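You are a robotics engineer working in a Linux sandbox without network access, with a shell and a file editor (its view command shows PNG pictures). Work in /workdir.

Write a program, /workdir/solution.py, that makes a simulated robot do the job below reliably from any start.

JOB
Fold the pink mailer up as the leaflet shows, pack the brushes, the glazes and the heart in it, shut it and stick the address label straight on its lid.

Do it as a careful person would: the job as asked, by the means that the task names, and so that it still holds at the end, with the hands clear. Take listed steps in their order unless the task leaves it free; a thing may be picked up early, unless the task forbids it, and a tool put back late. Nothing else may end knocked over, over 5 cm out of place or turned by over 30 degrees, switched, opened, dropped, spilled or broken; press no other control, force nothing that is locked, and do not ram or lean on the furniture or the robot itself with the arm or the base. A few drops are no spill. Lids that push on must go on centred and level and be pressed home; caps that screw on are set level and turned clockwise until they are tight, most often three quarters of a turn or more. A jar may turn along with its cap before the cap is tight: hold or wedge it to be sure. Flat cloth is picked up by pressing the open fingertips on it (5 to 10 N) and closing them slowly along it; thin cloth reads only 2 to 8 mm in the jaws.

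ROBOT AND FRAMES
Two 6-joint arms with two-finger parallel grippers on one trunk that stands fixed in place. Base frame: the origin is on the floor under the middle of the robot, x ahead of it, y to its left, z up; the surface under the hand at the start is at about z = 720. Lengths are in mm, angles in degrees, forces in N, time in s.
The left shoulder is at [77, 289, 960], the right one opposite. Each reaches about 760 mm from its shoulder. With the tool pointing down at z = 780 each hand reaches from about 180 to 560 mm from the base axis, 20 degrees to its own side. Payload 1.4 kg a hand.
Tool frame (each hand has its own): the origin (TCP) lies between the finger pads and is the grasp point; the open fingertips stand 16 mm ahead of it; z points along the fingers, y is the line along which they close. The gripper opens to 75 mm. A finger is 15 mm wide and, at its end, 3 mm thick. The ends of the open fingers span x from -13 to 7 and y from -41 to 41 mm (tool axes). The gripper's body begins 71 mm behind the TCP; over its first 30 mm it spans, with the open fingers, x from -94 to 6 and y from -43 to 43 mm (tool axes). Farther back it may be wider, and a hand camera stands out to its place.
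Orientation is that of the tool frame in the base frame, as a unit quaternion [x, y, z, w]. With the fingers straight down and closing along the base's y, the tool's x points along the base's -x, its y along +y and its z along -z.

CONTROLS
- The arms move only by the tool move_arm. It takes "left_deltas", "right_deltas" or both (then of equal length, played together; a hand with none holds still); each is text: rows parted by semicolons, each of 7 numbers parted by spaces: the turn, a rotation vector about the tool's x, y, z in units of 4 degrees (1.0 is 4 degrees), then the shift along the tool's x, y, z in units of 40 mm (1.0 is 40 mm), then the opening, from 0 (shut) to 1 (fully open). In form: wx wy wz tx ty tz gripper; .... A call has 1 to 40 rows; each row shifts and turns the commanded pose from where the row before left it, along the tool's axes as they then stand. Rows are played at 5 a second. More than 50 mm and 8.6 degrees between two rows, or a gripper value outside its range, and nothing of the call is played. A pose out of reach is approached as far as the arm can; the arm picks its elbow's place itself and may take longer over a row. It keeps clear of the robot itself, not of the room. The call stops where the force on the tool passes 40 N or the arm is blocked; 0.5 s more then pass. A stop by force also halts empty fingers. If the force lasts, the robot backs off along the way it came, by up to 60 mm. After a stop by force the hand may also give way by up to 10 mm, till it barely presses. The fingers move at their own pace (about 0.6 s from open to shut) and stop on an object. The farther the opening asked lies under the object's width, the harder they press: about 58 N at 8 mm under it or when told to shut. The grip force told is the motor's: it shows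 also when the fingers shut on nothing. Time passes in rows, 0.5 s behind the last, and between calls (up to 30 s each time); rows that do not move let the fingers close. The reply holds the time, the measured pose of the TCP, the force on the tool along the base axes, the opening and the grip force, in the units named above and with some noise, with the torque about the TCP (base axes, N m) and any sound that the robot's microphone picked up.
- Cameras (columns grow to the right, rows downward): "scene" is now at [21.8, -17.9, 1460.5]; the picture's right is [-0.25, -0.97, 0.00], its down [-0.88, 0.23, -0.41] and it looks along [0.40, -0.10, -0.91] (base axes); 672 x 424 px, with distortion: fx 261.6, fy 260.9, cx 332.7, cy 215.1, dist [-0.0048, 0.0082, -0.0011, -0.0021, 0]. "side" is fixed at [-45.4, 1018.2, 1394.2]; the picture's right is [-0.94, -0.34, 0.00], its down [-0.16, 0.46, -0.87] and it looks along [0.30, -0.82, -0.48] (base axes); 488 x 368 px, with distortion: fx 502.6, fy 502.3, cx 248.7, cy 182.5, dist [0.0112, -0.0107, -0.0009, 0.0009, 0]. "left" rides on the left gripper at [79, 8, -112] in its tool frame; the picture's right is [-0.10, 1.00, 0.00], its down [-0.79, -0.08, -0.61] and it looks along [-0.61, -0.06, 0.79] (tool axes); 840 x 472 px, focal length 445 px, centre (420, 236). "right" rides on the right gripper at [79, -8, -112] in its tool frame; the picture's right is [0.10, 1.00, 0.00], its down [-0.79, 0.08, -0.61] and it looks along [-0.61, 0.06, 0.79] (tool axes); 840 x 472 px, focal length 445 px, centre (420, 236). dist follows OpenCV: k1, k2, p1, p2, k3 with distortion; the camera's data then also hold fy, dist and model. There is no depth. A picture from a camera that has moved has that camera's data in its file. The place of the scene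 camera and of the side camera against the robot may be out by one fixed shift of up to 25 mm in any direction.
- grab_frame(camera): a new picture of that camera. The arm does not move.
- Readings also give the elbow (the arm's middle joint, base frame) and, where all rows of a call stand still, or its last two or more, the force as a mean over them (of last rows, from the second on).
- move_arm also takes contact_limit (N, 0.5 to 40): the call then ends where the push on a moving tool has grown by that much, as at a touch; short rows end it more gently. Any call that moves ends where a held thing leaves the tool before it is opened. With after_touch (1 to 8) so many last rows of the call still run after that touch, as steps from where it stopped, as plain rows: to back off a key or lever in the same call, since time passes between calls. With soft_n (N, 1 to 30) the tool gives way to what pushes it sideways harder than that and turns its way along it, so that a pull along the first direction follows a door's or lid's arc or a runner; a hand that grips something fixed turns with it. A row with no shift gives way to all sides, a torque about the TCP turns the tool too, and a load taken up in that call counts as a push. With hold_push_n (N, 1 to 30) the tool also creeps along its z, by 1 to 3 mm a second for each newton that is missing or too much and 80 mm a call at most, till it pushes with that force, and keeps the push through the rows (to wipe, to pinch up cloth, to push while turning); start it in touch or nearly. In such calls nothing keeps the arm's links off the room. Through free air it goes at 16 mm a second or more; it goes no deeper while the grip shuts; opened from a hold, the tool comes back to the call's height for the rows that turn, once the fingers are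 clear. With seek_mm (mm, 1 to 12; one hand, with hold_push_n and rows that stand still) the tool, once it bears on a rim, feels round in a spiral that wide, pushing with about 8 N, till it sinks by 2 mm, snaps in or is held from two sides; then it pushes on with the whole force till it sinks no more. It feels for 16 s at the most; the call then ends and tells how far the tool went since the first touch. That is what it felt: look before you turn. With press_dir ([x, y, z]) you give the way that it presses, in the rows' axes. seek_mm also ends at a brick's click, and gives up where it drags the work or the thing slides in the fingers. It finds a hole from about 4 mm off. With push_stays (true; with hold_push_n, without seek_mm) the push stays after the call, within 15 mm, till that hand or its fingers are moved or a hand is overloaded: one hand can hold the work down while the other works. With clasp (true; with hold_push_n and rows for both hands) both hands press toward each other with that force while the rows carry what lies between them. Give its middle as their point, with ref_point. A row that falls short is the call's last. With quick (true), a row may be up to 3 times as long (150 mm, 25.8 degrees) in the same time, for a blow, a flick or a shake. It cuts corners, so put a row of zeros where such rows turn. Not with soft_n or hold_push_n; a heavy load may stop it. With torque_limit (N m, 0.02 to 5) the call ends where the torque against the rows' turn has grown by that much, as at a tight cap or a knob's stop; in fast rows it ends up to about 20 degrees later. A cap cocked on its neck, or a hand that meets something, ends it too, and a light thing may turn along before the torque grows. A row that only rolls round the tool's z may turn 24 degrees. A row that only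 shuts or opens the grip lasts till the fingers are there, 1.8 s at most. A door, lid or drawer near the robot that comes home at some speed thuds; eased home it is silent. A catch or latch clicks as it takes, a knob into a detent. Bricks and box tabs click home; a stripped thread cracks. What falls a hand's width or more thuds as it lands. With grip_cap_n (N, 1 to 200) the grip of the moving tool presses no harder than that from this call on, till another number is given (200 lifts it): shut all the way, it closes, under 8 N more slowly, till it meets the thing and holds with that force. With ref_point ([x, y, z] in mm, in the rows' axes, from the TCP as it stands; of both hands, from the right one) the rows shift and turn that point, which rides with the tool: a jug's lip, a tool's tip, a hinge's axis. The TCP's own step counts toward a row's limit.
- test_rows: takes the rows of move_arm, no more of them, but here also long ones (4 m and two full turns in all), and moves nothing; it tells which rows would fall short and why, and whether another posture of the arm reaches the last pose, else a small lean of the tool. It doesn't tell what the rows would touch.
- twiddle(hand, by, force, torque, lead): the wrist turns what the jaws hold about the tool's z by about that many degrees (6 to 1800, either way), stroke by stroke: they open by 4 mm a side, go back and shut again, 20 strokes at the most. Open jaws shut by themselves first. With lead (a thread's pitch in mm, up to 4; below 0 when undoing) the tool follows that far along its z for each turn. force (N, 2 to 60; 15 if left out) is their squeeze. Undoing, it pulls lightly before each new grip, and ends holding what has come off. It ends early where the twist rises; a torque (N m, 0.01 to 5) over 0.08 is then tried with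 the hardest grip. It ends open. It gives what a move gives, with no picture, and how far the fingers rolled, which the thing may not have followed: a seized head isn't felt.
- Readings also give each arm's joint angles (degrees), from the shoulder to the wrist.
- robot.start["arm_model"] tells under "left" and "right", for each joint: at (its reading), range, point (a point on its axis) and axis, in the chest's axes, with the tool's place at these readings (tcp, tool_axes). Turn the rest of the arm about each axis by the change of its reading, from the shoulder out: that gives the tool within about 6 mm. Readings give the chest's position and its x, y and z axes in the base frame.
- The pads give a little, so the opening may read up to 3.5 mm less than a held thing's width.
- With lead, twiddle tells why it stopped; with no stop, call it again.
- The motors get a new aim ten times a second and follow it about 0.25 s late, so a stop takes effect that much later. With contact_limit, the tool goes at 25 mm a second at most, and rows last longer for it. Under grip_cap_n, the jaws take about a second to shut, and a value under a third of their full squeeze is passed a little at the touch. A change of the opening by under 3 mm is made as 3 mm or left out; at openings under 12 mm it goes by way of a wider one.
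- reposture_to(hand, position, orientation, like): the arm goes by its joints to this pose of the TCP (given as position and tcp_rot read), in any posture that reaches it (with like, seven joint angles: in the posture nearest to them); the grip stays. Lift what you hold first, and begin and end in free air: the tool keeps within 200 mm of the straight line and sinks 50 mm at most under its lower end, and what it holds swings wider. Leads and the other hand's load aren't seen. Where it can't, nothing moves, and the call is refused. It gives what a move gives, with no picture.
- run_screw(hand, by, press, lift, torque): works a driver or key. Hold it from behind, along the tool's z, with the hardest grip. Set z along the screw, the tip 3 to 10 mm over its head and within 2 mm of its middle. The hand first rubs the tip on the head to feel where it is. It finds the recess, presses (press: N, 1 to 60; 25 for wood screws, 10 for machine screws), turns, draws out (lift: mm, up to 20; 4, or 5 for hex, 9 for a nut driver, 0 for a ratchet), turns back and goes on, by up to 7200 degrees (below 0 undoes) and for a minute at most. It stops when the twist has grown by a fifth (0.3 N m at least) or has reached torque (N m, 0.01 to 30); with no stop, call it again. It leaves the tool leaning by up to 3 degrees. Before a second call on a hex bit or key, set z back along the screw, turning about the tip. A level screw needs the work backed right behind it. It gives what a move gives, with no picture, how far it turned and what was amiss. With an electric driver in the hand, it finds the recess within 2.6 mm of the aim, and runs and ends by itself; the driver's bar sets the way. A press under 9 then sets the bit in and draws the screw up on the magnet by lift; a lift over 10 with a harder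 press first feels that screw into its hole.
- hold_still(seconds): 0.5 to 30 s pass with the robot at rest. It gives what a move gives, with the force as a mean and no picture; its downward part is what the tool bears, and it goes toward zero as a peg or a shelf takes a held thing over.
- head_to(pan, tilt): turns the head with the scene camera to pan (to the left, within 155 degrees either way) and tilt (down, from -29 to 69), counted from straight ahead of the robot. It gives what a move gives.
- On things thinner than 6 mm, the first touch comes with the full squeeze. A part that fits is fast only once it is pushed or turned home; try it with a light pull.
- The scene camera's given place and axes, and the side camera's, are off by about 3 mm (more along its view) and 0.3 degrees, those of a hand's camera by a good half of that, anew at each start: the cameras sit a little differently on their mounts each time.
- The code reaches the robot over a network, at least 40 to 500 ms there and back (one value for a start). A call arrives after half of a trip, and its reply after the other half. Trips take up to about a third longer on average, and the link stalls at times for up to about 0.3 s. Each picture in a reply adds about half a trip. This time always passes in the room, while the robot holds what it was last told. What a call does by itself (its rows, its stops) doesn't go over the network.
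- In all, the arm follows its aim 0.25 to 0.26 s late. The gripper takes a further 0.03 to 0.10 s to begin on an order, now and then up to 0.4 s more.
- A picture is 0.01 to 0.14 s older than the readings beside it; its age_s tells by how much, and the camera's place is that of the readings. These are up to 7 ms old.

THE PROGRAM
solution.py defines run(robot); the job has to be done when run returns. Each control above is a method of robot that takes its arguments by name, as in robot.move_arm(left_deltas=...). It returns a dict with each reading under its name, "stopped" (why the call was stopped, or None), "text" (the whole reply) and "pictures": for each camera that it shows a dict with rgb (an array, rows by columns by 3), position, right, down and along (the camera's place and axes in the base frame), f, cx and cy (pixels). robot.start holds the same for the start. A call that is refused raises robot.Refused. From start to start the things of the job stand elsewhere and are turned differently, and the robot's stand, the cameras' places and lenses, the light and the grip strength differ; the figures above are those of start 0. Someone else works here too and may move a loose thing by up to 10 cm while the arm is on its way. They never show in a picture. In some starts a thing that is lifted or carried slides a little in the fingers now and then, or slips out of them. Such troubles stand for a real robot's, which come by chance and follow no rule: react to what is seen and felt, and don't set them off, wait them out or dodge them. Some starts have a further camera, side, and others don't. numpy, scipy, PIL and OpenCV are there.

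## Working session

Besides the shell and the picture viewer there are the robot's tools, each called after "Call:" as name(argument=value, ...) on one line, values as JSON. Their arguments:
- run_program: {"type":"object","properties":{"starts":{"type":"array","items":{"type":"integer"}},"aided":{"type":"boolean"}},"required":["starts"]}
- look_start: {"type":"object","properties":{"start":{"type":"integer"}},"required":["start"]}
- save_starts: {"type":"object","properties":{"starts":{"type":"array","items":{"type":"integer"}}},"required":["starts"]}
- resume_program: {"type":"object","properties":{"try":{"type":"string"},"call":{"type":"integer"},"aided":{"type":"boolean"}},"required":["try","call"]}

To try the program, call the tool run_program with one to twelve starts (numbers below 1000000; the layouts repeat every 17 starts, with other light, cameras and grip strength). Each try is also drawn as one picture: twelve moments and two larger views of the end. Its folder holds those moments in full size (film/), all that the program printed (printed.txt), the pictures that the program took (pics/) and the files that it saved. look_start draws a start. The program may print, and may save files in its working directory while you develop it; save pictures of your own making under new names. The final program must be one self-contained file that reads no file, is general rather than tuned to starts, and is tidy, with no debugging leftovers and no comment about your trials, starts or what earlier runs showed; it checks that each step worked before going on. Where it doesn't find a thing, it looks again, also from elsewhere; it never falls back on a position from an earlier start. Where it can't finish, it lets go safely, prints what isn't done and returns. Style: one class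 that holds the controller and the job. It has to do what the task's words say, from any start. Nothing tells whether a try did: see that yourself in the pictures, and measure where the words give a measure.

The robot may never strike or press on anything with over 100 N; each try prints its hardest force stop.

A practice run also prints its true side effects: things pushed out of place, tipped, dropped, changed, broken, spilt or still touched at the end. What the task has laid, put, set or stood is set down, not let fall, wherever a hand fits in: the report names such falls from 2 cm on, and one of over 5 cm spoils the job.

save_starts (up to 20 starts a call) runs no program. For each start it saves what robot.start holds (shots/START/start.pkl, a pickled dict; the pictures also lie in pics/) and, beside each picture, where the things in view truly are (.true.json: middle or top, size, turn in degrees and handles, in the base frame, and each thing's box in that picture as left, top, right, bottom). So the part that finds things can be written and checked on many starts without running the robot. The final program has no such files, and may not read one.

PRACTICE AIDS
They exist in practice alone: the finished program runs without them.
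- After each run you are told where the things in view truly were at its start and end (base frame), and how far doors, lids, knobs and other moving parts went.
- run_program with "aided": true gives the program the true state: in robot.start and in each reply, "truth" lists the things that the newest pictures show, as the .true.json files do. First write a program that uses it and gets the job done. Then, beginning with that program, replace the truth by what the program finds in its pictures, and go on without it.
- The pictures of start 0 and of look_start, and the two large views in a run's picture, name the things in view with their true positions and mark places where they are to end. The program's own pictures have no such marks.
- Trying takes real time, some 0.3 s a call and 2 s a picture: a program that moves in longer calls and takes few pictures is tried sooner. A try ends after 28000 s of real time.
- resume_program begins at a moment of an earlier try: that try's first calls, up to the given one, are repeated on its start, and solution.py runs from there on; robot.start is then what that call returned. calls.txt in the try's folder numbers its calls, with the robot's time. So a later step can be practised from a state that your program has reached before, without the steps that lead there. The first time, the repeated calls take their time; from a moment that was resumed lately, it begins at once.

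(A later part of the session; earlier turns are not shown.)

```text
truly, parts that move: pink mailer front wall turns from 90 (shut) to 0 (open) degrees: 0 at the start, 0 to 138 on the way, 89.2 at the end; pink mailer left inner wall turns from 90 (shut) to 0 (open) degrees: 0 at the start, 0 to 110 on the way, 88.8 at the end; pink mailer right front ear turns from 90 (shut) to 0 (open) degrees: -0 at the start, -4.8 to 161.2 on the way, 89.6 at the end; pink mailer left wall top turns from 90 (shut) to 0 (open) degrees: -0 at the start, -4.8 to 91 on the way, 90.6 at the end; pink mailer left front ear turns from 90 (shut) to 0 (open) degrees: -0 at the start, -4.8 to 162 on the way, 89.5 at the end; pink mailer left outer wall turns from 90 (shut) to 0 (open) degrees: -0 at the start, -0.7 to 91.8 on the way, 89.6 at the end; pink mailer left back ear turns from 90 (shut) to 0 (open) degrees: 0 at the start, 0 to 172 on the way, 89.5 at the end; pink mailer right outer wall turns from 90 (shut) to 0 (open) degrees: -0 at the start, -0.1 to 90.6 on the way, 89.6 at the end
done (np.float64(4.4083501852246965), np.float64(0.49999999999999983))

start 33: the program ran to its end; ended at 1762 s after 773 calls; force stops 0; side effects: none; picture: runs/077_start33/film.png
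truly, at the start (base frame, mm): pink mailer middle [450.0, -142.0, 721.0], turned -107.0 degrees; brushes middle [433.0, 203.0, 738.0], turned 123.0 degrees; pink mailer inside top [454.0, -143.0, 723.0], turned -107.0 degrees; glazes middle [494.0, 247.0, 739.0], turned 128.0 degrees; heart middle [544.0, 307.0, 738.0], turned 119.0 degrees; address label middle [414.0, -475.0, 795.0], turned -96.0 degrees; pink mailer right front ear middle [329.0, -231.0, 721.0], turned to -0.0 degrees (shut 90.0, open 0.0); pink mailer front wall middle [364.0, -115.0, 721.0], turned to 0.0 degrees (shut 90.0, open 0.0); pink mailer right outer wall middle [412.0, -266.0, 721.0], turned to -0.0 degrees (shut 90.0, open 0.0); pink mailer right wall top middle [401.0, -299.0, 721.0], turned to -0.0 degrees (shut 90.0, open 0.0); pink mailer right inner wall middle [391.0, -332.0, 721.0], turned to 0.0 degrees (shut 90.0, open 0.0); pink mailer left front ear middle [401.0, 0.0, 721.0], turned to -0.0 degrees (shut 90.0, open 0.0); goods board middle [494.0, 247.0, 725.0], turned 125.0 degrees; pink mailer right back ear middle [499.0, -284.0, 721.0], turned to 0.0 degrees (shut 90.0, open 0.0); pink mailer back wall middle [537.0, -169.0, 721.0], turned to -0.0 degrees (shut 90.0, open 0.0); pink mailer left outer wall middle [489.0, -18.0, 721.0], turned to -0.0 degrees (shut 90.0, open 0.0)
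truly, at the end (base frame, mm): pink mailer middle [416.0, -5.0, 721.0], turned -91.0 degrees; brushes middle [426.0, -4.0, 731.0], turned 89.0 degrees; pink mailer inside top [420.0, -5.0, 723.0], turned -91.0 degrees; glazes middle [495.0, 247.0, 739.0], turned 129.0 degrees; heart middle [545.0, 308.0, 738.0], turned 120.0 degrees; address label middle [414.0, -475.0, 795.0], turned -96.0 degrees; pink mailer front wall middle [356.0, -4.0, 753.0], turned to 89.5 degrees (shut 90.0, open 0.0); pink mailer lid middle [506.0, -6.0, 833.0], turned to -31.3 degrees (shut 90.0, open 0.0); pink mailer right wall top middle [414.0, -100.0, 785.0], turned to 90.0 degrees (shut 90.0, open 0.0); pink mailer left wall top middle [417.0, 90.0, 785.0], turned to 88.1 degrees (shut 90.0, open 0.0); pink mailer back wall middle [475.0, -6.0, 753.0], turned to 89.3 degrees (shut 90.0, open 0.0); pink mailer right lid wing middle [485.0, -96.0, 846.0], turned to 83.0 degrees (shut 90.0, open 0.0); pink mailer left lid wing middle [488.0, 83.0, 846.0], turned to 84.7 degrees (shut 90.0, open 0.0); pink mailer right inner wall middle [414.0, -96.0, 754.0], turned to 89.3 degrees (shut 90.0, open 0.0); pink mailer tuck flap middle [517.0, -7.0, 902.0], turned to 75.4 degrees (shut 90.0, open 0.0); pink mailer right front ear middle [381.0, -100.0, 752.0], turned to 89.5 degrees (shut 90.0, open 0.0)
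truly, parts that move: pink mailer right front ear turns from 90 (shut) to 0 (open) degrees: -0 at the start, -5.5 to 159.7 on the way, 89.5 at the end; pink mailer front wall turns from 90 (shut) to 0 (open) degrees: 0 at the start, 0 to 138.5 on the way, 89.5 at the end; pink mailer right outer wall turns from 90 (shut) to 0 (open) degrees: -0 at the start, -0.1 to 90.5 on the way, 89.6 at the end; pink mailer right wall top turns from 90 (shut) to 0 (open) degrees: -0 at the start, -0.5 to 90.3 on the way, 90 at the end; pink mailer right inner wall turns from 90 (shut) to 0 (open) degrees: 0 at the start, 0 to 137.8 on the way, 89.3 at the end; pink mailer left front ear turns from 90 (shut) to 0 (open) degrees: -0 at the start, -5.5 to 162 on the way, 89.5 at the end; pink mailer right back ear turns from 90 (shut) to 0 (open) degrees: 0 at the start, 0 to 172 on the way, 89.5 at the end; pink mailer back wall turns from 90 (shut) to 0 (open) degrees: -0 at the start, -0.2 to 91.2 on the way, 89.3 at the end
FAILED packing the brushes did not work

start 35: the program ran to its end; ended at 1775 s after 746 calls; force stops 1, the hardest at 76 N; side effects: none; picture: runs/077_start35/film.png
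truly, at the start (base frame, mm): pink mailer middle [447.0, -172.0, 721.0], turned -75.0 degrees; brushes middle [489.0, 202.0, 738.0], turned 85.0 degrees; pink mailer inside top [451.0, -171.0, 723.0], turned -75.0 degrees; glazes middle [564.0, 199.0, 739.0], turned 90.0 degrees; heart middle [641.0, 215.0, 738.0], turned 81.0 degrees; address label middle [478.0, -503.0, 795.0], turned -128.0 degrees; pink mailer front wall middle [360.0, -195.0, 721.0], turned to 0.0 degrees (shut 90.0, open 0.0); pink mailer right front ear middle [393.0, -312.0, 721.0], turned to -0.0 degrees (shut 90.0, open 0.0); pink mailer right outer wall middle [481.0, -297.0, 721.0], turned to -0.0 degrees (shut 90.0, open 0.0); pink mailer right wall top middle [490.0, -331.0, 721.0], turned to -0.0 degrees (shut 90.0, open 0.0); pink mailer left front ear middle [330.0, -78.0, 721.0], turned to -0.0 degrees (shut 90.0, open 0.0); pink mailer right inner wall middle [499.0, -364.0, 721.0], turned to 0.0 degrees (shut 90.0, open 0.0); pink mailer back wall middle [535.0, -148.0, 721.0], turned to -0.0 degrees (shut 90.0, open 0.0); pink mailer right back ear middle [565.0, -266.0, 721.0], turned to -0.0 degrees (shut 90.0, open 0.0); pink mailer left outer wall middle [414.0, -46.0, 721.0], turned to -0.0 degrees (shut 90.0, open 0.0); pink mailer left wall top middle [405.0, -13.0, 721.0], turned to -0.0 degrees (shut 90.0, open 0.0)
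truly, at the end (base frame, mm): pink mailer middle [408.0, -39.0, 721.0], turned -93.0 degrees; brushes middle [417.0, -41.0, 731.0], turned 87.0 degrees; pink mailer inside top [412.0, -40.0, 723.0], turned -93.0 degrees; glazes middle [564.0, 199.0, 739.0], turned 90.0 degrees; heart middle [641.0, 215.0, 738.0], turned 81.0 degrees; address label middle [478.0, -503.0, 795.0], turned -128.0 degrees; pink mailer front wall middle [349.0, -36.0, 753.0], turned to 89.5 degrees (shut 90.0, open 0.0); pink mailer right wall top middle [403.0, -134.0, 785.0], turned to 85.9 degrees (shut 90.0, open 0.0); pink mailer lid middle [498.0, -44.0, 833.0], turned to -31.8 degrees (shut 90.0, open 0.0); pink mailer left wall top middle [413.0, 56.0, 785.0], turned to 82.6 degrees (shut 90.0, open 0.0); pink mailer back wall middle [467.0, -43.0, 753.0], turned to 89.4 degrees (shut 90.0, open 0.0); pink mailer right inner wall middle [403.0, -131.0, 754.0], turned to 93.4 degrees (shut 90.0, open 0.0); pink mailer right lid wing middle [474.0, -131.0, 846.0], turned to 87.4 degrees (shut 90.0, open 0.0); pink mailer right front ear middle [370.0, -132.0, 752.0], turned to 89.8 degrees (shut 90.0, open 0.0); pink mailer left inner wall middle [413.0, 52.0, 754.0], turned to 96.7 degrees (shut 90.0, open 0.0); pink mailer right outer wall middle [403.0, -138.0, 753.0], turned to 89.6 degrees (shut 90.0, open 0.0)
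truly, parts that move: pink mailer front wall turns from 90 (shut) to 0 (open) degrees: 0 at the start, 0 to 138 on the way, 89.5 at the end; pink mailer right front ear turns from 90 (shut) to 0 (open) degrees: -0 at the start, -4.7 to 160.7 on the way, 89.8 at the end; pink mailer right outer wall turns from 90 (shut) to 0 (open) degrees: -0 at the start, -0.1 to 90.6 on the way, 89.6 at the end; pink mailer right wall top turns from 90 (shut) to 0 (open) degrees: -0 at the start, -0.2 to 86.9 on the way, 85.9 at the end; pink mailer left front ear turns from 90 (shut) to 0 (open) degrees: -0 at the start, -4.7 to 160.9 on the way, 89.5 at the end; pink mailer right inner wall turns from 90 (shut) to 0 (open) degrees: 0 at the start, -0.1 to 139.2 on the way, 93.4 at the end; pink mailer back wall turns from 90 (shut) to 0 (open) degrees: -0 at the start, -0.2 to 91.2 on the way, 89.4 at the end; pink mailer right back ear turns from 90 (shut) to 0 (open) degrees: -0 at the start, -0 to 172 on the way, 89.8 at the end
FAILED packing the brushes did not work

start 36: the program ran to its end; ended at 994 s after 384 calls; force stops 1, the hardest at 40 N; side effects: none; picture: runs/077_start36/film.png
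truly, at the start (base frame, mm): pink mailer middle [322.0, -22.0, 721.0], turned -79.0 degrees; brushes middle [518.0, 296.0, 738.0], turned -175.0 degrees; pink mailer inside top [326.0, -21.0, 723.0], turned -79.0 degrees; glazes middle [509.0, 371.0, 739.0], turned -170.0 degrees; heart middle [480.0, 444.0, 738.0], turned -179.0 degrees; address label middle [347.0, -413.0, 795.0], turned -90.0 degrees; pink mailer front wall middle [234.0, -38.0, 721.0], turned to 0.0 degrees (shut 90.0, open 0.0); pink mailer left front ear middle [213.0, 81.0, 721.0], turned to -0.0 degrees (shut 90.0, open 0.0); goods board middle [509.0, 371.0, 725.0], turned -173.0 degrees; pink mailer right front ear middle [257.0, -157.0, 721.0], turned to -0.0 degrees (shut 90.0, open 0.0); pink mailer left outer wall middle [299.0, 106.0, 721.0], turned to -0.0 degrees (shut 90.0, open 0.0); pink mailer right outer wall middle [346.0, -150.0, 721.0], turned to -0.0 degrees (shut 90.0, open 0.0); pink mailer back wall middle [412.0, -5.0, 721.0], turned to -0.0 degrees (shut 90.0, open 0.0); pink mailer left wall top middle [292.0, 140.0, 721.0], turned to -0.0 degrees (shut 90.0, open 0.0); pink mailer left inner wall middle [286.0, 174.0, 721.0], turned to 0.0 degrees (shut 90.0, open 0.0); pink mailer right wall top middle [353.0, -184.0, 721.0], turned to -0.0 degrees (shut 90.0, open 0.0)
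truly, at the end (base frame, mm): pink mailer middle [343.0, -14.0, 747.0], turned -75.0 degrees; brushes middle [518.0, 296.0, 738.0], turned -175.0 degrees; pink mailer inside top [348.0, -13.0, 747.0], turned -75.0 degrees; glazes middle [509.0, 371.0, 739.0], turned -170.0 degrees; heart middle [480.0, 444.0, 738.0], turned -179.0 degrees; address label middle [347.0, -413.0, 795.0], turned -90.0 degrees; pink mailer left back ear middle [399.0, 98.0, 748.0], turned to 92.0 degrees (shut 90.0, open 0.0); pink mailer left lid wing middle [483.0, 138.0, 722.0], turned to 0.9 degrees (shut 90.0, open 0.0); pink mailer lid middle [511.0, 32.0, 722.0], turned to -0.7 degrees (shut 90.0, open 0.0); pink mailer back wall middle [425.0, 8.0, 722.0], turned to 25.6 degrees (shut 90.0, open 0.0); pink mailer left outer wall middle [309.0, 111.0, 747.0], turned to 0.0 degrees (shut 90.0, open 0.0); pink mailer left front ear middle [301.0, 70.0, 793.0], turned to 94.0 degrees (shut 90.0, open 0.0); pink mailer left inner wall middle [304.0, 170.0, 769.0], turned to 40.7 degrees (shut 90.0, open 0.0); pink mailer left wall top middle [300.0, 145.0, 748.0], turned to 8.7 degrees (shut 90.0, open 0.0); pink mailer tuck flap middle [593.0, 54.0, 722.0], turned to -0.0 degrees (shut 90.0, open 0.0); pink mailer right back ear middle [448.0, -80.0, 748.0], turned to 98.7 degrees (shut 90.0, open 0.0)
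truly, parts that move: pink mailer front wall turns from 90 (shut) to 0 (open) degrees: 0 at the start, 0 to 139.4 on the way, 83.1 at the end; pink mailer left front ear turns from 90 (shut) to 0 (open) degrees: -0 at the start, -6.7 to 161 on the way, 94 at the end; pink mailer right front ear turns from 90 (shut) to 0 (open) degrees: -0 at the start, -6.7 to 161.6 on the way, 94.8 at the end; pink mailer left outer wall turns from 90 (shut) to 0 (open) degrees: -0 at the start, -0.1 to 0.6 on the way, 0 at the end; pink mailer right outer wall turns from 90 (shut) to 0 (open) degrees: -0 at the start, -0 to 0.5 on the way, 0 at the end; pink mailer back wall turns from 90 (shut) to 0 (open) degrees: -0 at the start, -0 to 30.1 on the way, 25.6 at the end; pink mailer left wall top turns from 90 (shut) to 0 (open) degrees: -0 at the start, -0.4 to 24.9 on the way, 8.7 at the end; pink mailer left inner wall turns from 90 (shut) to 0 (open) degrees: 0 at the start, 0 to 81 on the way, 40.7 at the end
too many troubles

start 39: the program ran to its end; ended at 1811 s after 773 calls; force stops 1, the hardest at 68 N; side effects: kit box on the floor; kit glazes on the floor; kit brushes on the floor; kit label is still touched; picture: runs/077_start39/film.png
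truly, at the start (base frame, mm): pink mailer middle [440.0, -172.0, 721.0], turned -94.0 degrees; brushes middle [573.0, 357.0, 738.0], turned 55.0 degrees; pink mailer inside top [444.0, -172.0, 723.0], turned -94.0 degrees; glazes middle [636.0, 316.0, 739.0], turned 60.0 degrees; heart middle [711.0, 291.0, 738.0], turned 51.0 degrees; address label middle [547.0, -490.0, 795.0], turned -121.0 degrees; pink mailer right inner wall middle [426.0, -370.0, 721.0], turned to 0.0 degrees (shut 90.0, open 0.0); pink mailer right front ear middle [342.0, -286.0, 721.0], turned to -0.0 degrees (shut 90.0, open 0.0); pink mailer right wall top middle [428.0, -336.0, 721.0], turned to 0.0 degrees (shut 90.0, open 0.0); pink mailer right outer wall middle [431.0, -301.0, 721.0], turned to -0.0 degrees (shut 90.0, open 0.0); label feeder middle [585.0, -513.0, 757.0], turned -121.0 degrees; pink mailer right back ear middle [520.0, -299.0, 721.0], turned to 0.0 degrees (shut 90.0, open 0.0); pink mailer front wall middle [350.0, -165.0, 721.0], turned to 0.0 degrees (shut 90.0, open 0.0)
truly, at the end (base frame, mm): 
truly, parts that move: pink mailer right inner wall turns from 90 (shut) to 0 (open) degrees: 0 at the start, 0 to 133.3 on the way, 85.8 at the end; pink mailer right front ear turns from 90 (shut) to 0 (open) degrees: -0 at the start, -4.5 to 161.5 on the way, 89.5 at the end; pink mailer right wall top turns from 90 (shut) to 0 (open) degrees: 0 at the start, -0.2 to 95.3 on the way, 93.6 at the end; pink mailer right outer wall turns from 90 (shut) to 0 (open) degrees: -0 at the start, -0.1 to 90.6 on the way, 89.6 at the end; pink mailer right back ear turns from 90 (shut) to 0 (open) degrees: 0 at the start, 0 to 172 on the way, 89.5 at the end; pink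 mailer front wall turns from 90 (shut) to 0 (open) degrees: 0 at the start, 0 to 137.8 on the way, 89.7 at the end; pink mailer right lid wing turns from 90 (shut) to 0 (open) degrees: 0 at the start, 0 to 132 on the way, 75 at the end; pink mailer left outer wall turns from 90 (shut) to 0 (open) degrees: -0 at the start, -0.2 to 91.9 on the way, 89.6 at the end
FAILED pressing the label on did not work

start 37: the program ran to its end; ended at 1973 s after 727 calls; force stops 0; side effects: kit box flap is still touched; picture: runs/077_start37/film.png
truly, at the start (base frame, mm): pink mailer middle [310.0, -84.0, 721.0], turned -59.0 degrees; brushes middle [257.0, 235.0, 738.0], turned 176.0 degrees; pink mailer inside top [314.0, -82.0, 723.0], turned -59.0 degrees; glazes middle [261.0, 310.0, 739.0], turned -179.0 degrees; heart middle [244.0, 387.0, 738.0], turned 172.0 degrees; address label middle [289.0, -422.0, 795.0], turned -89.0 degrees; pink mailer front wall middle [233.0, -131.0, 721.0], turned to 0.0 degrees (shut 90.0, open 0.0); pink mailer right outer wall middle [378.0, -195.0, 721.0], turned to -0.0 degrees (shut 90.0, open 0.0); pink mailer back wall middle [388.0, -37.0, 721.0], turned to -0.0 degrees (shut 90.0, open 0.0); goods board middle [261.0, 310.0, 725.0], turned 178.0 degrees; pink mailer right front ear middle [297.0, -234.0, 721.0], turned to -0.0 degrees (shut 90.0, open 0.0); pink mailer right back ear middle [449.0, -141.0, 721.0], turned to 0.0 degrees (shut 90.0, open 0.0); pink mailer right wall top middle [396.0, -225.0, 721.0], turned to -0.0 degrees (shut 90.0, open 0.0); pink mailer left lid wing middle [407.0, 104.0, 721.0], turned to 0.0 degrees (shut 90.0, open 0.0); pink mailer left back ear middle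 [323.0, 66.0, 721.0], turned to 0.0 degrees (shut 90.0, open 0.0); pink mailer left outer wall middle [243.0, 27.0, 721.0], turned to -0.0 degrees (shut 90.0, open 0.0)
truly, at the end (base frame, mm): pink mailer middle [478.0, 53.0, 721.0], turned 27.0 degrees; brushes middle [456.0, 88.0, 731.0], turned 27.0 degrees; pink mailer inside top [476.0, 56.0, 723.0], turned 27.0 degrees; glazes middle [462.0, 59.0, 732.0], turned 28.0 degrees; heart middle [488.0, 29.0, 731.0], turned -152.0 degrees; address label middle [289.0, -422.0, 795.0], turned -89.0 degrees; pink mailer tuck flap middle [436.0, 136.0, 904.0], turned to 76.7 degrees (shut 90.0, open 0.0); pink mailer right lid wing middle [528.0, 153.0, 847.0], turned to 83.7 degrees (shut 90.0, open 0.0); pink mailer lid middle [439.0, 130.0, 835.0], turned to -28.4 degrees (shut 90.0, open 0.0); pink mailer left lid wing middle [369.0, 73.0, 847.0], turned to 87.6 degrees (shut 90.0, open 0.0); pink mailer right wall top middle [563.0, 95.0, 785.0], turned to 90.0 degrees (shut 90.0, open 0.0); pink mailer back wall middle [451.0, 106.0, 753.0], turned to 89.7 degrees (shut 90.0, open 0.0); pink mailer right back ear middle [548.0, 125.0, 752.0], turned to 89.5 degrees (shut 90.0, open 0.0); pink mailer right inner wall middle [559.0, 94.0, 754.0], turned to 89.3 degrees (shut 90.0, open 0.0); pink mailer right outer wall middle [566.0, 97.0, 753.0], turned to 89.6 degrees (shut 90.0, open 0.0); label feeder middle [334.0, -421.0, 757.0], turned -89.0 degrees
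truly, parts that move: pink mailer front wall turns from 90 (shut) to 0 (open) degrees: 0 at the start, 0 to 139 on the way, 89.6 at the end; pink mailer right outer wall turns from 90 (shut) to 0 (open) degrees: -0 at the start, -0.1 to 90.6 on the way, 89.6 at the end; pink mailer back wall turns from 90 (shut) to 0 (open) degrees: -0 at the start, -0.1 to 91.2 on the way, 89.7 at the end; pink mailer right front ear turns from 90 (shut) to 0 (open) degrees: -0 at the start, -6.4 to 158.5 on the way, 89.8 at the end; pink mailer right back ear turns from 90 (shut) to 0 (open) degrees: 0 at the start, 0 to 172 on the way, 89.5 at the end; pink mailer right wall top turns from 90 (shut) to 0 (open) degrees: -0 at the start, -0.1 to 91.8 on the way, 90 at the end; pink mailer left lid wing turns from 90 (shut) to 0 (open) degrees: 0 at the start, -0.4 to 152.3 on the way, 87.6 at the end; pink mailer left back ear turns from 90 (shut) to 0 (open) degrees: 0 at the start, 0 to 172 on the way, 89.5 at the end
too many troubles

start 38: the program ran to its end; ended at 1425 s after 520 calls; force stops 0; side effects: kit box is still touched; kit box left side is still touched; kit box left roll is still touched; kit box left inner is still touched; kit box flap is still touched; picture: runs/077_start38/film.png
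truly, at the start (base frame, mm): pink mailer middle [225.0, 38.0, 721.0], turned -92.0 degrees; brushes middle [341.0, 430.0, 738.0], turned -91.0 degrees; pink mailer inside top [228.0, 38.0, 723.0], turned -92.0 degrees; glazes middle [266.0, 429.0, 739.0], turned -86.0 degrees; heart middle [191.0, 407.0, 738.0], turned -95.0 degrees; address label middle [285.0, -314.0, 795.0], turned -108.0 degrees; pink mailer back wall middle [315.0, 34.0, 721.0], turned to -0.0 degrees (shut 90.0, open 0.0); goods board middle [266.0, 429.0, 725.0], turned -89.0 degrees; pink mailer left inner wall middle [233.0, 237.0, 721.0], turned to 0.0 degrees (shut 90.0, open 0.0); pink mailer right back ear middle [308.0, -87.0, 721.0], turned to -0.0 degrees (shut 90.0, open 0.0); pink mailer right outer wall middle [219.0, -92.0, 721.0], turned to -0.0 degrees (shut 90.0, open 0.0); pink mailer lid middle [404.0, 30.0, 721.0], turned to 0.0 degrees (shut 90.0, open 0.0); pink mailer left wall top middle [232.0, 203.0, 721.0], turned to 0.0 degrees (shut 90.0, open 0.0); pink mailer left back ear middle [319.0, 155.0, 721.0], turned to 0.0 degrees (shut 90.0, open 0.0); pink mailer front wall middle [134.0, 42.0, 721.0], turned to 0.0 degrees (shut 90.0, open 0.0); pink mailer right lid wing middle [400.0, -80.0, 721.0], turned to 0.0 degrees (shut 90.0, open 0.0)
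truly, at the end (base frame, mm): pink mailer middle [402.0, -31.0, 726.0], turned -84.0 degrees; brushes middle [341.0, 430.0, 738.0], turned -91.0 degrees; pink mailer inside top [406.0, -30.0, 728.0], turned -84.0 degrees; glazes middle [266.0, 429.0, 739.0], turned -86.0 degrees; heart middle [191.0, 407.0, 738.0], turned -95.0 degrees; address label middle [285.0, -314.0, 795.0], turned -108.0 degrees; pink mailer left inner wall middle [393.0, 48.0, 792.0], turned to 121.1 degrees (shut 90.0, open 0.0); pink mailer left back ear middle [432.0, 50.0, 760.0], turned to 129.6 degrees (shut 90.0, open 0.0); pink mailer left wall top middle [390.0, 77.0, 797.0], turned to -8.0 degrees (shut 90.0, open 0.0); pink mailer left outer wall middle [391.0, 71.0, 762.0], turned to 78.8 degrees (shut 90.0, open 0.0); pink mailer right front ear middle [381.0, -130.0, 751.0], turned to 89.5 degrees (shut 90.0, open 0.0); pink mailer right inner wall middle [412.0, -123.0, 754.0], turned to 88.1 degrees (shut 90.0, open 0.0); pink mailer front wall middle [344.0, -39.0, 757.0], turned to 91.3 degrees (shut 90.0, open 0.0); pink mailer left front ear middle [354.0, 39.0, 760.0], turned to 135.5 degrees (shut 90.0, open 0.0); pink mailer right outer wall middle [413.0, -130.0, 753.0], turned to 89.6 degrees (shut 90.0, open 0.0); pink mailer right wall top middle [413.0, -128.0, 785.0], turned to 91.2 degrees (shut 90.0, open 0.0)
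truly, parts that move: pink mailer back wall turns from 90 (shut) to 0 (open) degrees: -0 at the start, -12.6 to 90 on the way, 87.9 at the end; pink mailer left inner wall turns from 90 (shut) to 0 (open) degrees: 0 at the start, 0 to 134.7 on the way, 121.1 at the end; pink mailer right back ear turns from 90 (shut) to 0 (open) degrees: -0 at the start, -0 to 172 on the way, 89.5 at the end; pink mailer right outer wall turns from 90 (shut) to 0 (open) degrees: -0 at the start, -0 to 90.9 on the way, 89.6 at the end; pink mailer lid turns from 90 (shut) to 0 (open) degrees: 0 at the start, -2.1 to 9.6 on the way, -1.4 at the end; pink mailer left wall top turns from 90 (shut) to 0 (open) degrees: 0 at the start, -20.3 to 96.6 on the way, -8 at the end; pink mailer left back ear turns from 90 (shut) to 0 (open) degrees: 0 at the start, 0 to 172 on the way, 129.6 at the end; pink mailer front wall turns from 90 (shut) to 0 (open) degrees: 0 at the start, -0.2 to 139.3 on the way, 91.3 at the end
too many troubles

start 40: the program ran to its end; ended at 2142 s after 846 calls; force stops 0; side effects: none; picture: runs/077_start40/film.png
truly, at the start (base frame, mm): pink mailer middle [389.0, -146.0, 721.0], turned -160.0 degrees; brushes middle [417.0, 277.0, 738.0], turned -109.0 degrees; pink mailer inside top [391.0, -150.0, 723.0], turned -160.0 degrees; glazes middle [345.0, 299.0, 739.0], turned -104.0 degrees; heart middle [267.0, 301.0, 738.0], turned -113.0 degrees; address label middle [388.0, -496.0, 795.0], turned -112.0 degrees; pink mailer right outer wall middle [267.0, -190.0, 721.0], turned to -0.0 degrees (shut 90.0, open 0.0); pink mailer right back ear middle [306.0, -271.0, 721.0], turned to 0.0 degrees (shut 90.0, open 0.0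); pink mailer back wall middle [420.0, -231.0, 721.0], turned to -0.0 degrees (shut 90.0, open 0.0); pink mailer right wall top middle [234.0, -202.0, 721.0], turned to -0.0 degrees (shut 90.0, open 0.0); pink mailer right front ear middle [245.0, -104.0, 721.0], turned to -0.0 degrees (shut 90.0, open 0.0); pink mailer front wall middle [358.0, -61.0, 721.0], turned to 0.0 degrees (shut 90.0, open 0.0); pink mailer right inner wall middle [202.0, -214.0, 721.0], turned to -0.0 degrees (shut 90.0, open 0.0); goods board middle [345.0, 299.0, 725.0], turned -107.0 degrees; pink mailer right lid wing middle [347.0, -353.0, 721.0], turned to 0.0 degrees (shut 90.0, open 0.0); pink mailer lid middle [451.0, -315.0, 721.0], turned to 0.0 degrees (shut 90.0, open 0.0)
truly, at the end (base frame, mm): pink mailer middle [445.0, -42.0, 721.0], turned -92.0 degrees; brushes middle [487.0, -44.0, 731.0], turned 88.0 degrees; pink mailer inside top [449.0, -42.0, 723.0], turned -92.0 degrees; glazes middle [459.0, -44.0, 732.0], turned 89.0 degrees; heart middle [420.0, -38.0, 731.0], turned -92.0 degrees; address label middle [443.0, -66.0, 784.0], turned -91.0 degrees; label feeder middle [430.0, -512.0, 757.0], turned -112.0 degrees; goods board middle [345.0, 299.0, 725.0], turned -107.0 degrees; pink mailer right wall top middle [442.0, -137.0, 784.0], turned to 91.6 degrees (shut 90.0, open 0.0); pink mailer right front ear middle [409.0, -136.0, 752.0], turned to 89.5 degrees (shut 90.0, open 0.0); pink mailer right outer wall middle [442.0, -140.0, 753.0], turned to 89.6 degrees (shut 90.0, open 0.0); pink mailer right inner wall middle [442.0, -133.0, 753.0], turned to 87.8 degrees (shut 90.0, open 0.0); pink mailer right lid wing middle [443.0, -129.0, 759.0], turned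 to 89.0 degrees (shut 90.0, open 0.0); pink mailer right back ear middle [474.0, -138.0, 751.0], turned to 89.5 degrees (shut 90.0, open 0.0)
truly, parts that move: pink mailer right outer wall turns from 90 (shut) to 0 (open) degrees: -0 at the start, -0 to 90.6 on the way, 89.6 at the end; pink mailer right back ear turns from 90 (shut) to 0 (open) degrees: 0 at the start, 0 to 172 on the way, 89.5 at the end; pink mailer back wall turns from 90 (shut) to 0 (open) degrees: -0 at the start, -0.1 to 91.2 on the way, 91 at the end; pink mailer right wall top turns from 90 (shut) to 0 (open) degrees: -0 at the start, -0.3 to 92.3 on the way, 91.6 at the end; pink mailer right front ear turns from 90 (shut) to 0 (open) degrees: -0 at the start, -3.7 to 160.8 on the way, 89.5 at the end; pink mailer front wall turns from 90 (shut) to 0 (open) degrees: 0 at the start, 0 to 137.3 on the way, 89.4 at the end; pink mailer right inner wall turns from 90 (shut) to 0 (open) degrees: -0 at the start, -0 to 137.4 on the way, 87.8 at the end; pink mailer right lid wing turns from 90 (shut) to 0 (open) degrees: 0 at the start, 0 to 148.8 on the way, 89 at the end
done (np.float64(3.208621706861758), np.float64(0.5000000000000004))

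start 41: the program ran to its end; ended at 794 s after 286 calls; force stops 0; side effects: none; picture: runs/077_start41/film.png
truly, at the start (base frame, mm): pink mailer middle [335.0, -12.0, 721.0], turned -84.0 degrees; brushes middle [452.0, 503.0, 738.0], turned 25.0 degrees; pink mailer inside top [339.0, -11.0, 723.0], turned -84.0 degrees; glazes middle [486.0, 436.0, 739.0], turned 30.0 degrees; heart middle [538.0, 377.0, 738.0], turned 21.0 degrees; address label middle [422.0, -347.0, 795.0], turned -89.0 degrees; pink mailer right outer wall middle [349.0, -141.0, 721.0], turned to -0.0 degrees (shut 90.0, open 0.0); pink mailer front wall middle [245.0, -21.0, 721.0], turned to 0.0 degrees (shut 90.0, open 0.0); pink mailer right front ear middle [259.0, -142.0, 721.0], turned to -0.0 degrees (shut 90.0, open 0.0); pink mailer right wall top middle [352.0, -176.0, 721.0], turned to 0.0 degrees (shut 90.0, open 0.0); pink mailer back wall middle [425.0, -3.0, 721.0], turned to -0.0 degrees (shut 90.0, open 0.0); pink mailer right back ear middle [436.0, -123.0, 721.0], turned to -0.0 degrees (shut 90.0, open 0.0); pink mailer right inner wall middle [356.0, -210.0, 721.0], turned to 0.0 degrees (shut 90.0, open 0.0); pink mailer left outer wall middle [322.0, 117.0, 721.0], turned to -0.0 degrees (shut 90.0, open 0.0); pink mailer left front ear middle [234.0, 99.0, 721.0], turned to -0.0 degrees (shut 90.0, open 0.0); pink mailer lid middle [514.0, 7.0, 721.0], turned to 0.0 degrees (shut 90.0, open 0.0)
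truly, at the end (base frame, mm): pink mailer middle [406.0, -42.0, 722.0], turned -82.0 degrees; brushes middle [452.0, 503.0, 738.0], turned 25.0 degrees; pink mailer inside top [410.0, -42.0, 723.0], turned -82.0 degrees; glazes middle [486.0, 436.0, 739.0], turned 30.0 degrees; heart middle [538.0, 377.0, 738.0], turned 21.0 degrees; address label middle [422.0, -347.0, 795.0], turned -89.0 degrees; label feeder middle [467.0, -346.0, 757.0], turned -89.0 degrees; goods board middle [486.0, 436.0, 725.0], turned 27.0 degrees; pink mailer right inner wall middle [432.0, -240.0, 721.0], turned to 0.1 degrees (shut 90.0, open 0.0); pink mailer right wall top middle [427.0, -206.0, 722.0], turned to -0.1 degrees (shut 90.0, open 0.0); pink mailer right front ear middle [381.0, -139.0, 755.0], turned to 94.5 degrees (shut 90.0, open 0.0); pink mailer right outer wall middle [423.0, -171.0, 722.0], turned to 0.0 degrees (shut 90.0, open 0.0); pink mailer left inner wall middle [380.0, 155.0, 722.0], turned to 0.2 degrees (shut 90.0, open 0.0); pink mailer left wall top middle [384.0, 121.0, 722.0], turned to -0.2 degrees (shut 90.0, open 0.0)
truly, parts that move: pink mailer right outer wall turns from 90 (shut) to 0 (open) degrees: -0 at the start, -0 to 1 on the way, 0 at the end; pink mailer front wall turns from 90 (shut) to 0 (open) degrees: 0 at the start, 0 to 137.8 on the way, 82.3 at the end; pink mailer right front ear turns from 90 (shut) to 0 (open) degrees: -0 at the start, -4.4 to 161.1 on the way, 94.5 at the end; pink mailer right wall top turns from 90 (shut) to 0 (open) degrees: 0 at the start, -0.1 to 0 on the way, -0.1 at the end; pink mailer back wall turns from 90 (shut) to 0 (open) degrees: -0 at the start, -0.1 to 0.2 on the way, -0 at the end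; pink mailer right back ear turns from 90 (shut) to 0 (open) degrees: -0 at the start, -0 to 172 on the way, 97.6 at the end; pink mailer right inner wall turns from 90 (shut) to 0 (open) degrees: 0 at the start, 0 to 0.1 on the way, 0.1 at the end; pink mailer left outer wall turns from 90 (shut) to 0 (open) degrees: -0 at the start, -0.2 to 0.9 on the way, 0 at the end
FAILED bending the front ear by 80 degrees did not work

start 43: the program ran to its end; ended at 357 s after 142 calls; force stops 0; side effects: none; picture: runs/077_start43/film.png
truly, at the start (base frame, mm): pink mailer middle [439.0, -50.0, 721.0], turned -110.0 degrees; brushes middle [416.0, 414.0, 738.0], turned 68.0 degrees; pink mailer inside top [443.0, -51.0, 723.0], turned -110.0 degrees; glazes middle [486.0, 389.0, 739.0], turned 73.0 degrees; heart middle [564.0, 382.0, 738.0], turned 64.0 degrees; address label middle [475.0, -467.0, 795.0], turned -83.0 degrees; pink mailer left front ear middle [397.0, 94.0, 721.0], turned to -0.0 degrees (shut 90.0, open 0.0); pink mailer left inner wall middle [508.0, 137.0, 721.0], turned to 0.0 degrees (shut 90.0, open 0.0); pink mailer left wall top middle [496.0, 105.0, 721.0], turned to -0.0 degrees (shut 90.0, open 0.0); pink mailer left outer wall middle [484.0, 72.0, 721.0], turned to -0.0 degrees (shut 90.0, open 0.0); pink mailer front wall middle [355.0, -19.0, 721.0], turned to 0.0 degrees (shut 90.0, open 0.0); label feeder middle [519.0, -462.0, 757.0], turned -83.0 degrees; pink mailer right inner wall middle [371.0, -237.0, 721.0], turned to 0.0 degrees (shut 90.0, open 0.0); goods board middle [486.0, 389.0, 725.0], turned 70.0 degrees; pink mailer right wall top middle [382.0, -205.0, 721.0], turned to -0.0 degrees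 (shut 90.0, open 0.0); pink mailer left back ear middle [565.0, 33.0, 721.0], turned to 0.0 degrees (shut 90.0, open 0.0)
truly, at the end (base frame, mm): pink mailer middle [443.0, -46.0, 721.0], turned -111.0 degrees; brushes middle [416.0, 414.0, 738.0], turned 68.0 degrees; pink mailer inside top [447.0, -47.0, 723.0], turned -111.0 degrees; glazes middle [486.0, 389.0, 739.0], turned 73.0 degrees; heart middle [564.0, 382.0, 738.0], turned 64.0 degrees; address label middle [475.0, -467.0, 795.0], turned -83.0 degrees; label feeder middle [519.0, -462.0, 757.0], turned -83.0 degrees; goods board middle [486.0, 389.0, 725.0], turned 70.0 degrees; pink mailer right inner wall middle [373.0, -232.0, 722.0], turned to -0.0 degrees (shut 90.0, open 0.0); pink mailer right wall top middle [385.0, -200.0, 722.0], turned to -0.0 degrees (shut 90.0, open 0.0); pink mailer right outer wall middle [397.0, -168.0, 722.0], turned to 0.1 degrees (shut 90.0, open 0.0); pink mailer right front ear middle [317.0, -128.0, 722.0], turned to 0.1 degrees (shut 90.0, open 0.0); pink mailer right back ear middle [495.0, -162.0, 747.0], turned to 99.6 degrees (shut 90.0, open 0.0)
truly, parts that move: pink mailer left front ear turns from 90 (shut) to 0 (open) degrees: -0 at the start, -0 to -0 on the way, 0 at the end; pink mailer left inner wall turns from 90 (shut) to 0 (open) degrees: 0 at the start, 0 to 0 on the way, -0 at the end; pink mailer left wall top turns from 90 (shut) to 0 (open) degrees: -0 at the start, -0 to -0 on the way, -0 at the end; pink mailer left outer wall turns from 90 (shut) to 0 (open) degrees: -0 at the start, -0 to 0.1 on the way, 0.1 at the end; pink mailer front wall turns from 90 (shut) to 0 (open) degrees: 0 at the start, 0 to 0 on the way, 0 at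 the end; pink mailer right inner wall turns from 90 (shut) to 0 (open) degrees: 0 at the start, 0 to 0 on the way, -0 at the end; pink mailer right wall top turns from 90 (shut) to 0 (open) degrees: -0 at the start, -0 to -0 on the way, -0 at the end; pink mailer left back ear turns from 90 (shut) to 0 (open) degrees: 0 at the start, 0 to 172 on the way, 99.8 at the end
FAILED bending the front by 38 degrees did not work
```

```bash
cd /workdir; for s in 29 31 32 33 35 36 39 37 38 40 41 43; do echo "== $s"; grep -E "TROUBLE|FAILED|DONE" runs/077_start$s/log.txt | cut -c1-170 | uniq -c | head -9; done
```

```text
== 29
      2   TROUBLE bending the back ear by 80 degrees an arm was stopped: out of reach move:888 play:881 drive:851 <genexpr>:851 send:865
      2   TROUBLE packing the brushes the brushes had moved until_done:2281 perform:1225 pack:2069 pick:2011
      1 FAILED packing the brushes did not work run:2486 experiment:2502 fill:2349 stow:2344 until_done:2287
== 31
      1   TROUBLE bending the front by 38 degrees the front does not come off the table until_done:2281 perform:1225 raise_front:1374 start_fold:1363
      1 FAILED packing the brushes did not work run:2486 experiment:2502 fill:2349 stow:2344 until_done:2287
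== 32
      1 #764 t1807 DONE | box[407, -33, 721] y-90 t0 F89 B91 L91 T88 lfe89 lbe89 rfe89 rbe89 lo89 lt90 li88 ro89 rt88 ri90 lw89 rw89 | off [-2.   2.3  0.3] L-4 bru [-12.  43.  11
== 33
      1   TROUBLE bending the inner by 9 degrees the mailer is not where it was until_done:2281 perform:1225 lift_inner_wall:1368 start_fold:1351 approach:1239
      1 FAILED packing the brushes did not work run:2486 experiment:2502 fill:2349 stow:2344 until_done:2287
== 35
      1 FAILED packing the brushes did not work run:2486 experiment:2502 fill:2349 stow:2344 until_done:2287
== 36
      1   TROUBLE bending the back ear by 80 degrees an arm was stopped: out of reach move:888 play:881 drive:851 <genexpr>:851 send:865
      1   TROUBLE bending the front by 38 degrees an arm was stopped: stopped in row 6 (right hand): the force on the tool passed its limit at 40 N (the readings are from after t
      1   TROUBLE bending the inner by 9 degrees an arm was stopped: stopped in row 8 (left hand): the arm was blocked; the commanded pose is now the measured one move:888 play:8
      1   TROUBLE bending the inner by 9 degrees an arm was stopped: out of reach move:888 play:881 drive:851 <genexpr>:851 send:865
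      1   TROUBLE bending the inner by 9 degrees the left inner does not come off the table until_done:2281 perform:1225 lift_inner_wall:1368 start_fold:1363
      1   TROUBLE walls an arm was stopped: out of reach move:888 play:881 drive:851 <genexpr>:851 send:865
      2   TROUBLE walls the mailer is not where it was fold_walls:2310 perform:1225 raise_back:1658 approach:1239
== 39
      1   TROUBLE packing the glazes there is no clear way for the left hand perform:1225 pack:2070 approach:1234 go:1053 route:1044
      1   TROUBLE bending the lid by 80 degrees the mailer is not where it was until_done:2281 perform:1225 shut_lid:1895 approach:1239
      1   TROUBLE pressing the label on the label is not to be seen on the lid until_done:2281 perform:1225 press_label:2254 label_on_lid:2240
      1   TROUBLE pressing the label on there is no place on the table that leaves room for the hands until_done:2281 perform:1218
      1 FAILED pressing the label on did not work run:2486 experiment:2502 label:2357 until_done:2287
== 37
      1   TROUBLE bending the front by 38 degrees an arm was stopped: stopped in row 8 (right hand): the arm was blocked; the commanded pose is now the measured one move:888 play
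      2   TROUBLE packing the heart the heart had moved until_done:2281 perform:1225 pack:2068 fetch:2051 pick:2011
      1   TROUBLE packing the heart the mailer is not where it was until_done:2281 perform:1225 pack:2070 approach:1239
      1   TROUBLE packing the heart the heart had moved until_done:2281 perform:1225 pack:2069 pick:2011
      1   TROUBLE bending the lid by 80 degrees the mailer is not where it was until_done:2281 perform:1225 shut_lid:1895 approach:1239
== 38
      1   TROUBLE bending the back ear by 80 degrees an arm was stopped: out of reach move:888 play:881 drive:851 <genexpr>:851 send:865
      1   TROUBLE bending the front by 38 degrees the front does not come off the table until_done:2281 perform:1225 raise_front:1374 start_fold:1363
      1   TROUBLE bending the inner by 9 degrees an arm was stopped: out of reach move:888 play:881 drive:851 <genexpr>:851 send:865
      1   TROUBLE bending the inner by 9 degrees an arm was stopped: stopped in row 8 (left hand): the arm was blocked; the commanded pose is now the measured one move:888 play:8
      1   TROUBLE bending the inner by 9 degrees the left arm cannot reach [306.  22. 756.] pry:1327 tip_up:1305 rock:1290 move:888 play:877
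      2   TROUBLE walls the tabs of the left wall do not click fold_walls:2308 perform:1225 roll:1758
== 40
      1   TROUBLE bending the back ear by 80 degrees the right arm was stopped on its way until_done:2281 perform:1225 fold_back_ear:1517 approach:1234 go:1059
      1   TROUBLE bending the back ear by 80 degrees there is no place on the table that leaves room for the hands until_done:2281 perform:1218
      1 #846 t2141 DONE | box[445, -42, 721] y-92 t0 F89 B91 L91 T88 lfe89 lbe89 rfe89 rbe89 lo89 lt90 li89 ro89 rt91 ri87 lw89 rw89 | off [-0.6 -2.9  0.3] lfe-4 lbe-4 rbe-4 bru 
== 41
      1   TROUBLE bending the front ear by 80 degrees an arm was stopped: out of reach move:888 play:881 drive:851 <genexpr>:851 send:865
      4   TROUBLE bending the front ear by 80 degrees the fingers missed the left front ear until_done:2281 perform:1225 swing:1588 pinch:1570
      1 FAILED bending the front ear by 80 degrees did not work run:2486 experiment:2502 fold:2326 bend:2293 until_done:2287
== 43
      1   TROUBLE bending the back ear by 80 degrees there is no clear way for the right hand fold_back_ear:1516 start_fold:1351 approach:1234 go:1053 route:1044
      6   TROUBLE bending the front by 38 degrees there is no place on the table that leaves room for the hands until_done:2281 perform:1218
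      1 FAILED bending the front by 38 degrees did not work run:2486 experiment:2502 fold:2324 bend:2293 until_done:2287
```

```bash
cd /workdir; grep -A45 "MARK bending_the_flap" runs/077_start29/log.txt | cut -c1-170 | grep -v track | head -50
```

```text
MARK bending_the_flap_by_68_degrees call 505 time 1284 cpu 140
  rehearsed lid left [415.3 -29.9 -89.5] 1.56 False
  seek left brushes 0.63 [-0.3  0.7  0. ]
#513 t1301 gripped l miss[-0.2  3.1  0.8] F[ 0 -1  0] o28 | 
#516 t1310 carried l miss[-2.  -0.1  2.5] F[-1  0  0] o28 | 
#521 t1316 set l miss[-1.5 -0.5  0.3] F[0 0 4] o28 | 
  seek left brushes 0.66 [-0.6 36.9  0. ]
#526 t1323 packed | box[416, -32, 721] y-90 t0 F89 B89 L-31 T80 lfe89 lbe89 rfe89 rbe89 lo89 lt89 li89 ro89 rt91 ri88 lw86 rw85 | off [1.2 1.3 0.2] lbe-4 bru [ 0. 10. 11.
#526 t1323 STEP packing the brushes | box[416, -32, 721] y-90 t0 F89 B89 L-31 T80 lfe89 lbe89 rfe89 rbe89 lo89 lt89 li89 ro89 rt91 ri88 lw86 rw85 | off [1.2 1.3 0.2] lbe-
  rehearsed lid left [417.2 -30.7 -89.8] 1.03 False
  seek left brushes 0.53 [ -0.2 -34.5   0.5]
  seek left brushes 0.47 [-0.8  0.8 -1. ]
#536 t1343 gripped l miss[-1.7  0.  -1.5] F[1 2 1] o28 | 
#539 t1346 carried l miss[-1.1  0.4 -3.4] F[2 3 0] o28 | T79
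#544 t1352 set l miss[-1.2 -0.5 -1.9] F[2 3 4] o28 | 
  seek left brushes 0.63 [-0.2 35.7  0. ]
#549 t1359 packed | box[416, -32, 721] y-90 t0 F89 B89 L-31 T79 lfe89 lbe89 rfe89 rbe89 lo89 lt89 li89 ro89 rt91 ri88 lw86 rw85 | off [1.6 1.  0.3] lbe-4 bru [ 4. 11. 11.
#549 t1359 STEP packing the brushes | box[416, -32, 721] y-90 t0 F89 B89 L-31 T79 lfe89 lbe89 rfe89 rbe89 lo89 lt89 li89 ro89 rt91 ri88 lw86 rw85 | off [1.6 1.  0.3] lbe-
  rehearsed lid left [417.6 -31.  -89.7] 1.12 False
  seek left brushes 0.49 [  0.2 -36.9   0.5]
  seek left brushes 0.45 [-0.9  3.5 -1. ]
#555 t1377 watched | box[416, -32, 721] y-90 t0 F89 B89 L-31 T79 lfe89 lbe89 rfe89 rbe89 lo89 lt89 li89 ro89 rt91 ri88 lw86 rw85 | off [1.5 2.2 0.2] lbe-4 bru [ 4. 11. 11
  seek scene brushes 0.86 [   2.6   -2.9 -179.5]
  seek left brushes 0.65 [ -2.8  38.8 179. ]
  TROUBLE packing the brushes the brushes had moved until_done:2281 perform:1225 pack:2069 pick:2011
#563 t1404 watched | box[416, -32, 721] y-90 t0 F89 B89 L-31 T79 lfe89 lbe89 rfe89 rbe89 lo89 lt89 li89 ro89 rt91 ri88 lw86 rw85 | off [1.3 2.4 0.2] lfe-4 lbe-4 bru [ 4. 
#563 t1404 STEP packing the brushes | box[416, -32, 721] y-90 t0 F89 B89 L-31 T79 lfe89 lbe89 rfe89 rbe89 lo89 lt89 li89 ro89 rt91 ri88 lw86 rw85 | off [1.3 2.4 0.2] lfe-
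  rehearsed lid left [417.3 -29.6 -89.8] 1.04 False
  seek left brushes 0.51 [  0.2 -37.6   0. ]
  seek left brushes 0.50 [-0.7  0.3  0. ]
#573 t1426 gripped l miss[-0.   1.4 -0.4] F[-1 -1  0] o28 | 
#576 t1429 carried l miss[-0.5 -0.6 -1.1] F[ 1  1 -2] o28 | 
#581 t1435 set l miss[-0.6  0.2 -0.9] F[1 1 6] o28 | 
  seek left brushes 0.64 [ 0.2 36.9  0.5]
#586 t1442 packed | box[416, -32, 721] y-90 t0 F89 B89 L-31 T79 lfe89 lbe89 rfe89 rbe89 lo89 lt89 li89 ro89 rt91 ri88 lw86 rw85 | off [1.1 0.9 0.2] lfe-4 lbe-4 bru [ 1. 1
#586 t1442 STEP packing the brushes | box[416, -32, 721] y-90 t0 F89 B89 L-31 T79 lfe89 lbe89 rfe89 rbe89 lo89 lt89 li89 ro89 rt91 ri88 lw86 rw85 | off [1.1 0.9 0.2] lfe-
  rehearsed lid left [417.1 -31.1 -89.8] 1.03 False
  seek left brushes 0.50 [  0.4 -35.7   0. ]
```

```bash
cd /workdir; sed -n 1,60p dev/c2_see.py; cat dev/mont.py; ls runs/077_start29/pics | tail -70 | head -12
```

```text
    # ------------------------------------------------------------ pictures

    def shot(self, name):
        """A new picture, with its camera's data and the measures of colour that are used."""
        return self.develop(name, self.robot.grab_frame(camera=name)['pictures'][name])

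    def develop(self, name, picture):
        R = Rotation.from_matrix(np.array([picture[k] for k in ('right', 'down', 'along')]).T).as_matrix()
        rgb = cv2.GaussianBlur(picture['rgb'].astype(np.float32), (0, 0), 0.8)
        light = rgb.mean(-1)
        cam = SimpleNamespace(
            name=name, told=pose(picture['position'], R), fx=picture['f'], fy=picture.get('fy', picture['f']),
            cx=picture['cx'], cy=picture['cy'], dist=picture.get('dist'), raw=picture['rgb'], rgb=rgb,
            light=light, pink=(rgb[..., 0] + rgb[..., 2] - 2 * rgb[..., 1]) / (light + 8))
        if name in HANDS:
            arm = self.arms[name]
            cam.q, cam.way, cam.load = arm.q, arm.way, self.load(name, arm.q)
        cam.hidden = self.robot_mask(cam)
        return cam

    def camera(self, cam, x=None):
        """The true pose of a picture's camera."""
        e = (self.x if x is None else x)[ERRORS[cam.name]]
        if cam.name == 'scene':
            return pose(cam.told[:3, 3] + e[:3], turn(e[3:]) @ cam.told[:3, :3])
        return self.offset(cam.name, cam.q, e, cam.way, cam.load) @ cam.told @ nudge(e[11:17])

    def robot_mask(self, cam):
        """Where the robot may hide things in a picture."""
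        T, mask = self.camera(cam), np.zeros(cam.light.shape, np.uint8)
        solids = [[(x, y, z) for x in (-100, 158) for y in (-480, 480) for z in (830, 900)]]
        for hand, arm in self.arms.items():
            for side in (-1, 1):
                solids.append(apply(self.tool(hand), [(x, side * (arm.opening / 2 + y), z) for z, back, thick in FINGER
                                                      for x in (back - 2, 9) for y in (-2, thick + 2)]))
            solids.append(apply(self.tool(hand), [(x, y, z) for x in (-95, 9) for y in (-50, 50) for z in (-50, -90)]))
            if hand != cam.name:
                p = self.chain(hand, arm.q)[1]
                solids.append(apply(self.tool(hand), [(x, y, z) for x in (0, 98) for y in (-22, 22) for z in (-104, -140)]))
                for centre in np.concatenate([np.linspace(p[a], p[b], 12) for a, b in ((0, 2), (2, 3), (3, 4))]):
                    uv, depth = project(cam, T, centre)
                    if depth > 60 and np.abs(uv).max() < 3000:
                        cv2.circle(mask, (int(uv[0]), int(uv[1])), int(cam.fx * 62 / depth), 1, -1)
        for corners in solids:
            uv, depth = project(cam, T, np.array(corners, float))
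            if (depth > 15).sum() > 3:
                cv2.fillConvexPoly(mask, cv2.convexHull(np.int32(np.clip(uv[depth > 15], -9999, 9999))), 1)
        return mask.astype(np.float32)

    # ------------------------------------------------------------ following the mailer

    def box(self, x=None):
        x = self.x if x is None else x
        return pose([x[0], x[1], TABLE], rz(x[2]))

    def angles(self, x=None):
        return dict(zip(CREASES, (self.x if x is None else x)[FOLDS]))

    def assume(self, index, value, spread):
        """Replaces one entry of the estimate."""
import sys,glob,os
from PIL import Image, ImageDraw
# usage: mont.py run cols scale [crop x0,y0,x1,y1] patterns...
run=sys.argv[1]
d=sorted(glob.glob('/workdir/runs/%s*'%run))[-1] if run!='last' else sorted(glob.glob('/workdir/runs/*'))[-1]
cols=int(sys.argv[2]); w=int(sys.argv[3]); rest=sys.argv[4:]
crop=None
if rest and rest[0].count(',')==3: crop=tuple(int(v) for v in rest[0].split(',')); rest=rest[1:]
fs=[]
for p in rest: fs+=sorted(glob.glob(d+'/'+p)) or sorted(glob.glob(d+'/pics/'+p))
ims=[]
for f in fs:
    m=Image.open(f).convert('RGB')
    if f.endswith(('left.png','right.png')): m=m.rotate(180)
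    if crop: m=m.crop(crop)
    m=m.resize((w,int(m.height*w/m.width)),Image.LANCZOS)
    ImageDraw.Draw(m).text((3,3),os.path.basename(f),fill=(255,255,0)); ims.append(m)
h=max(m.height for m in ims); rows=(len(ims)+cols-1)//cols
W=Image.new('RGB',(cols*w,rows*h))
for i,m in enumerate(ims): W.paste(m,((i%cols)*w,(i//cols)*h))
W.save('/tmp/m.png'); print(d,len(ims),W.size)
595_left.json
595_left.png
597_left.json
597_left.png
599_scene.json
599_scene.png
601_left.json
601_left.png
607_scene.json
607_scene.png
609_left.json
609_left.png
```

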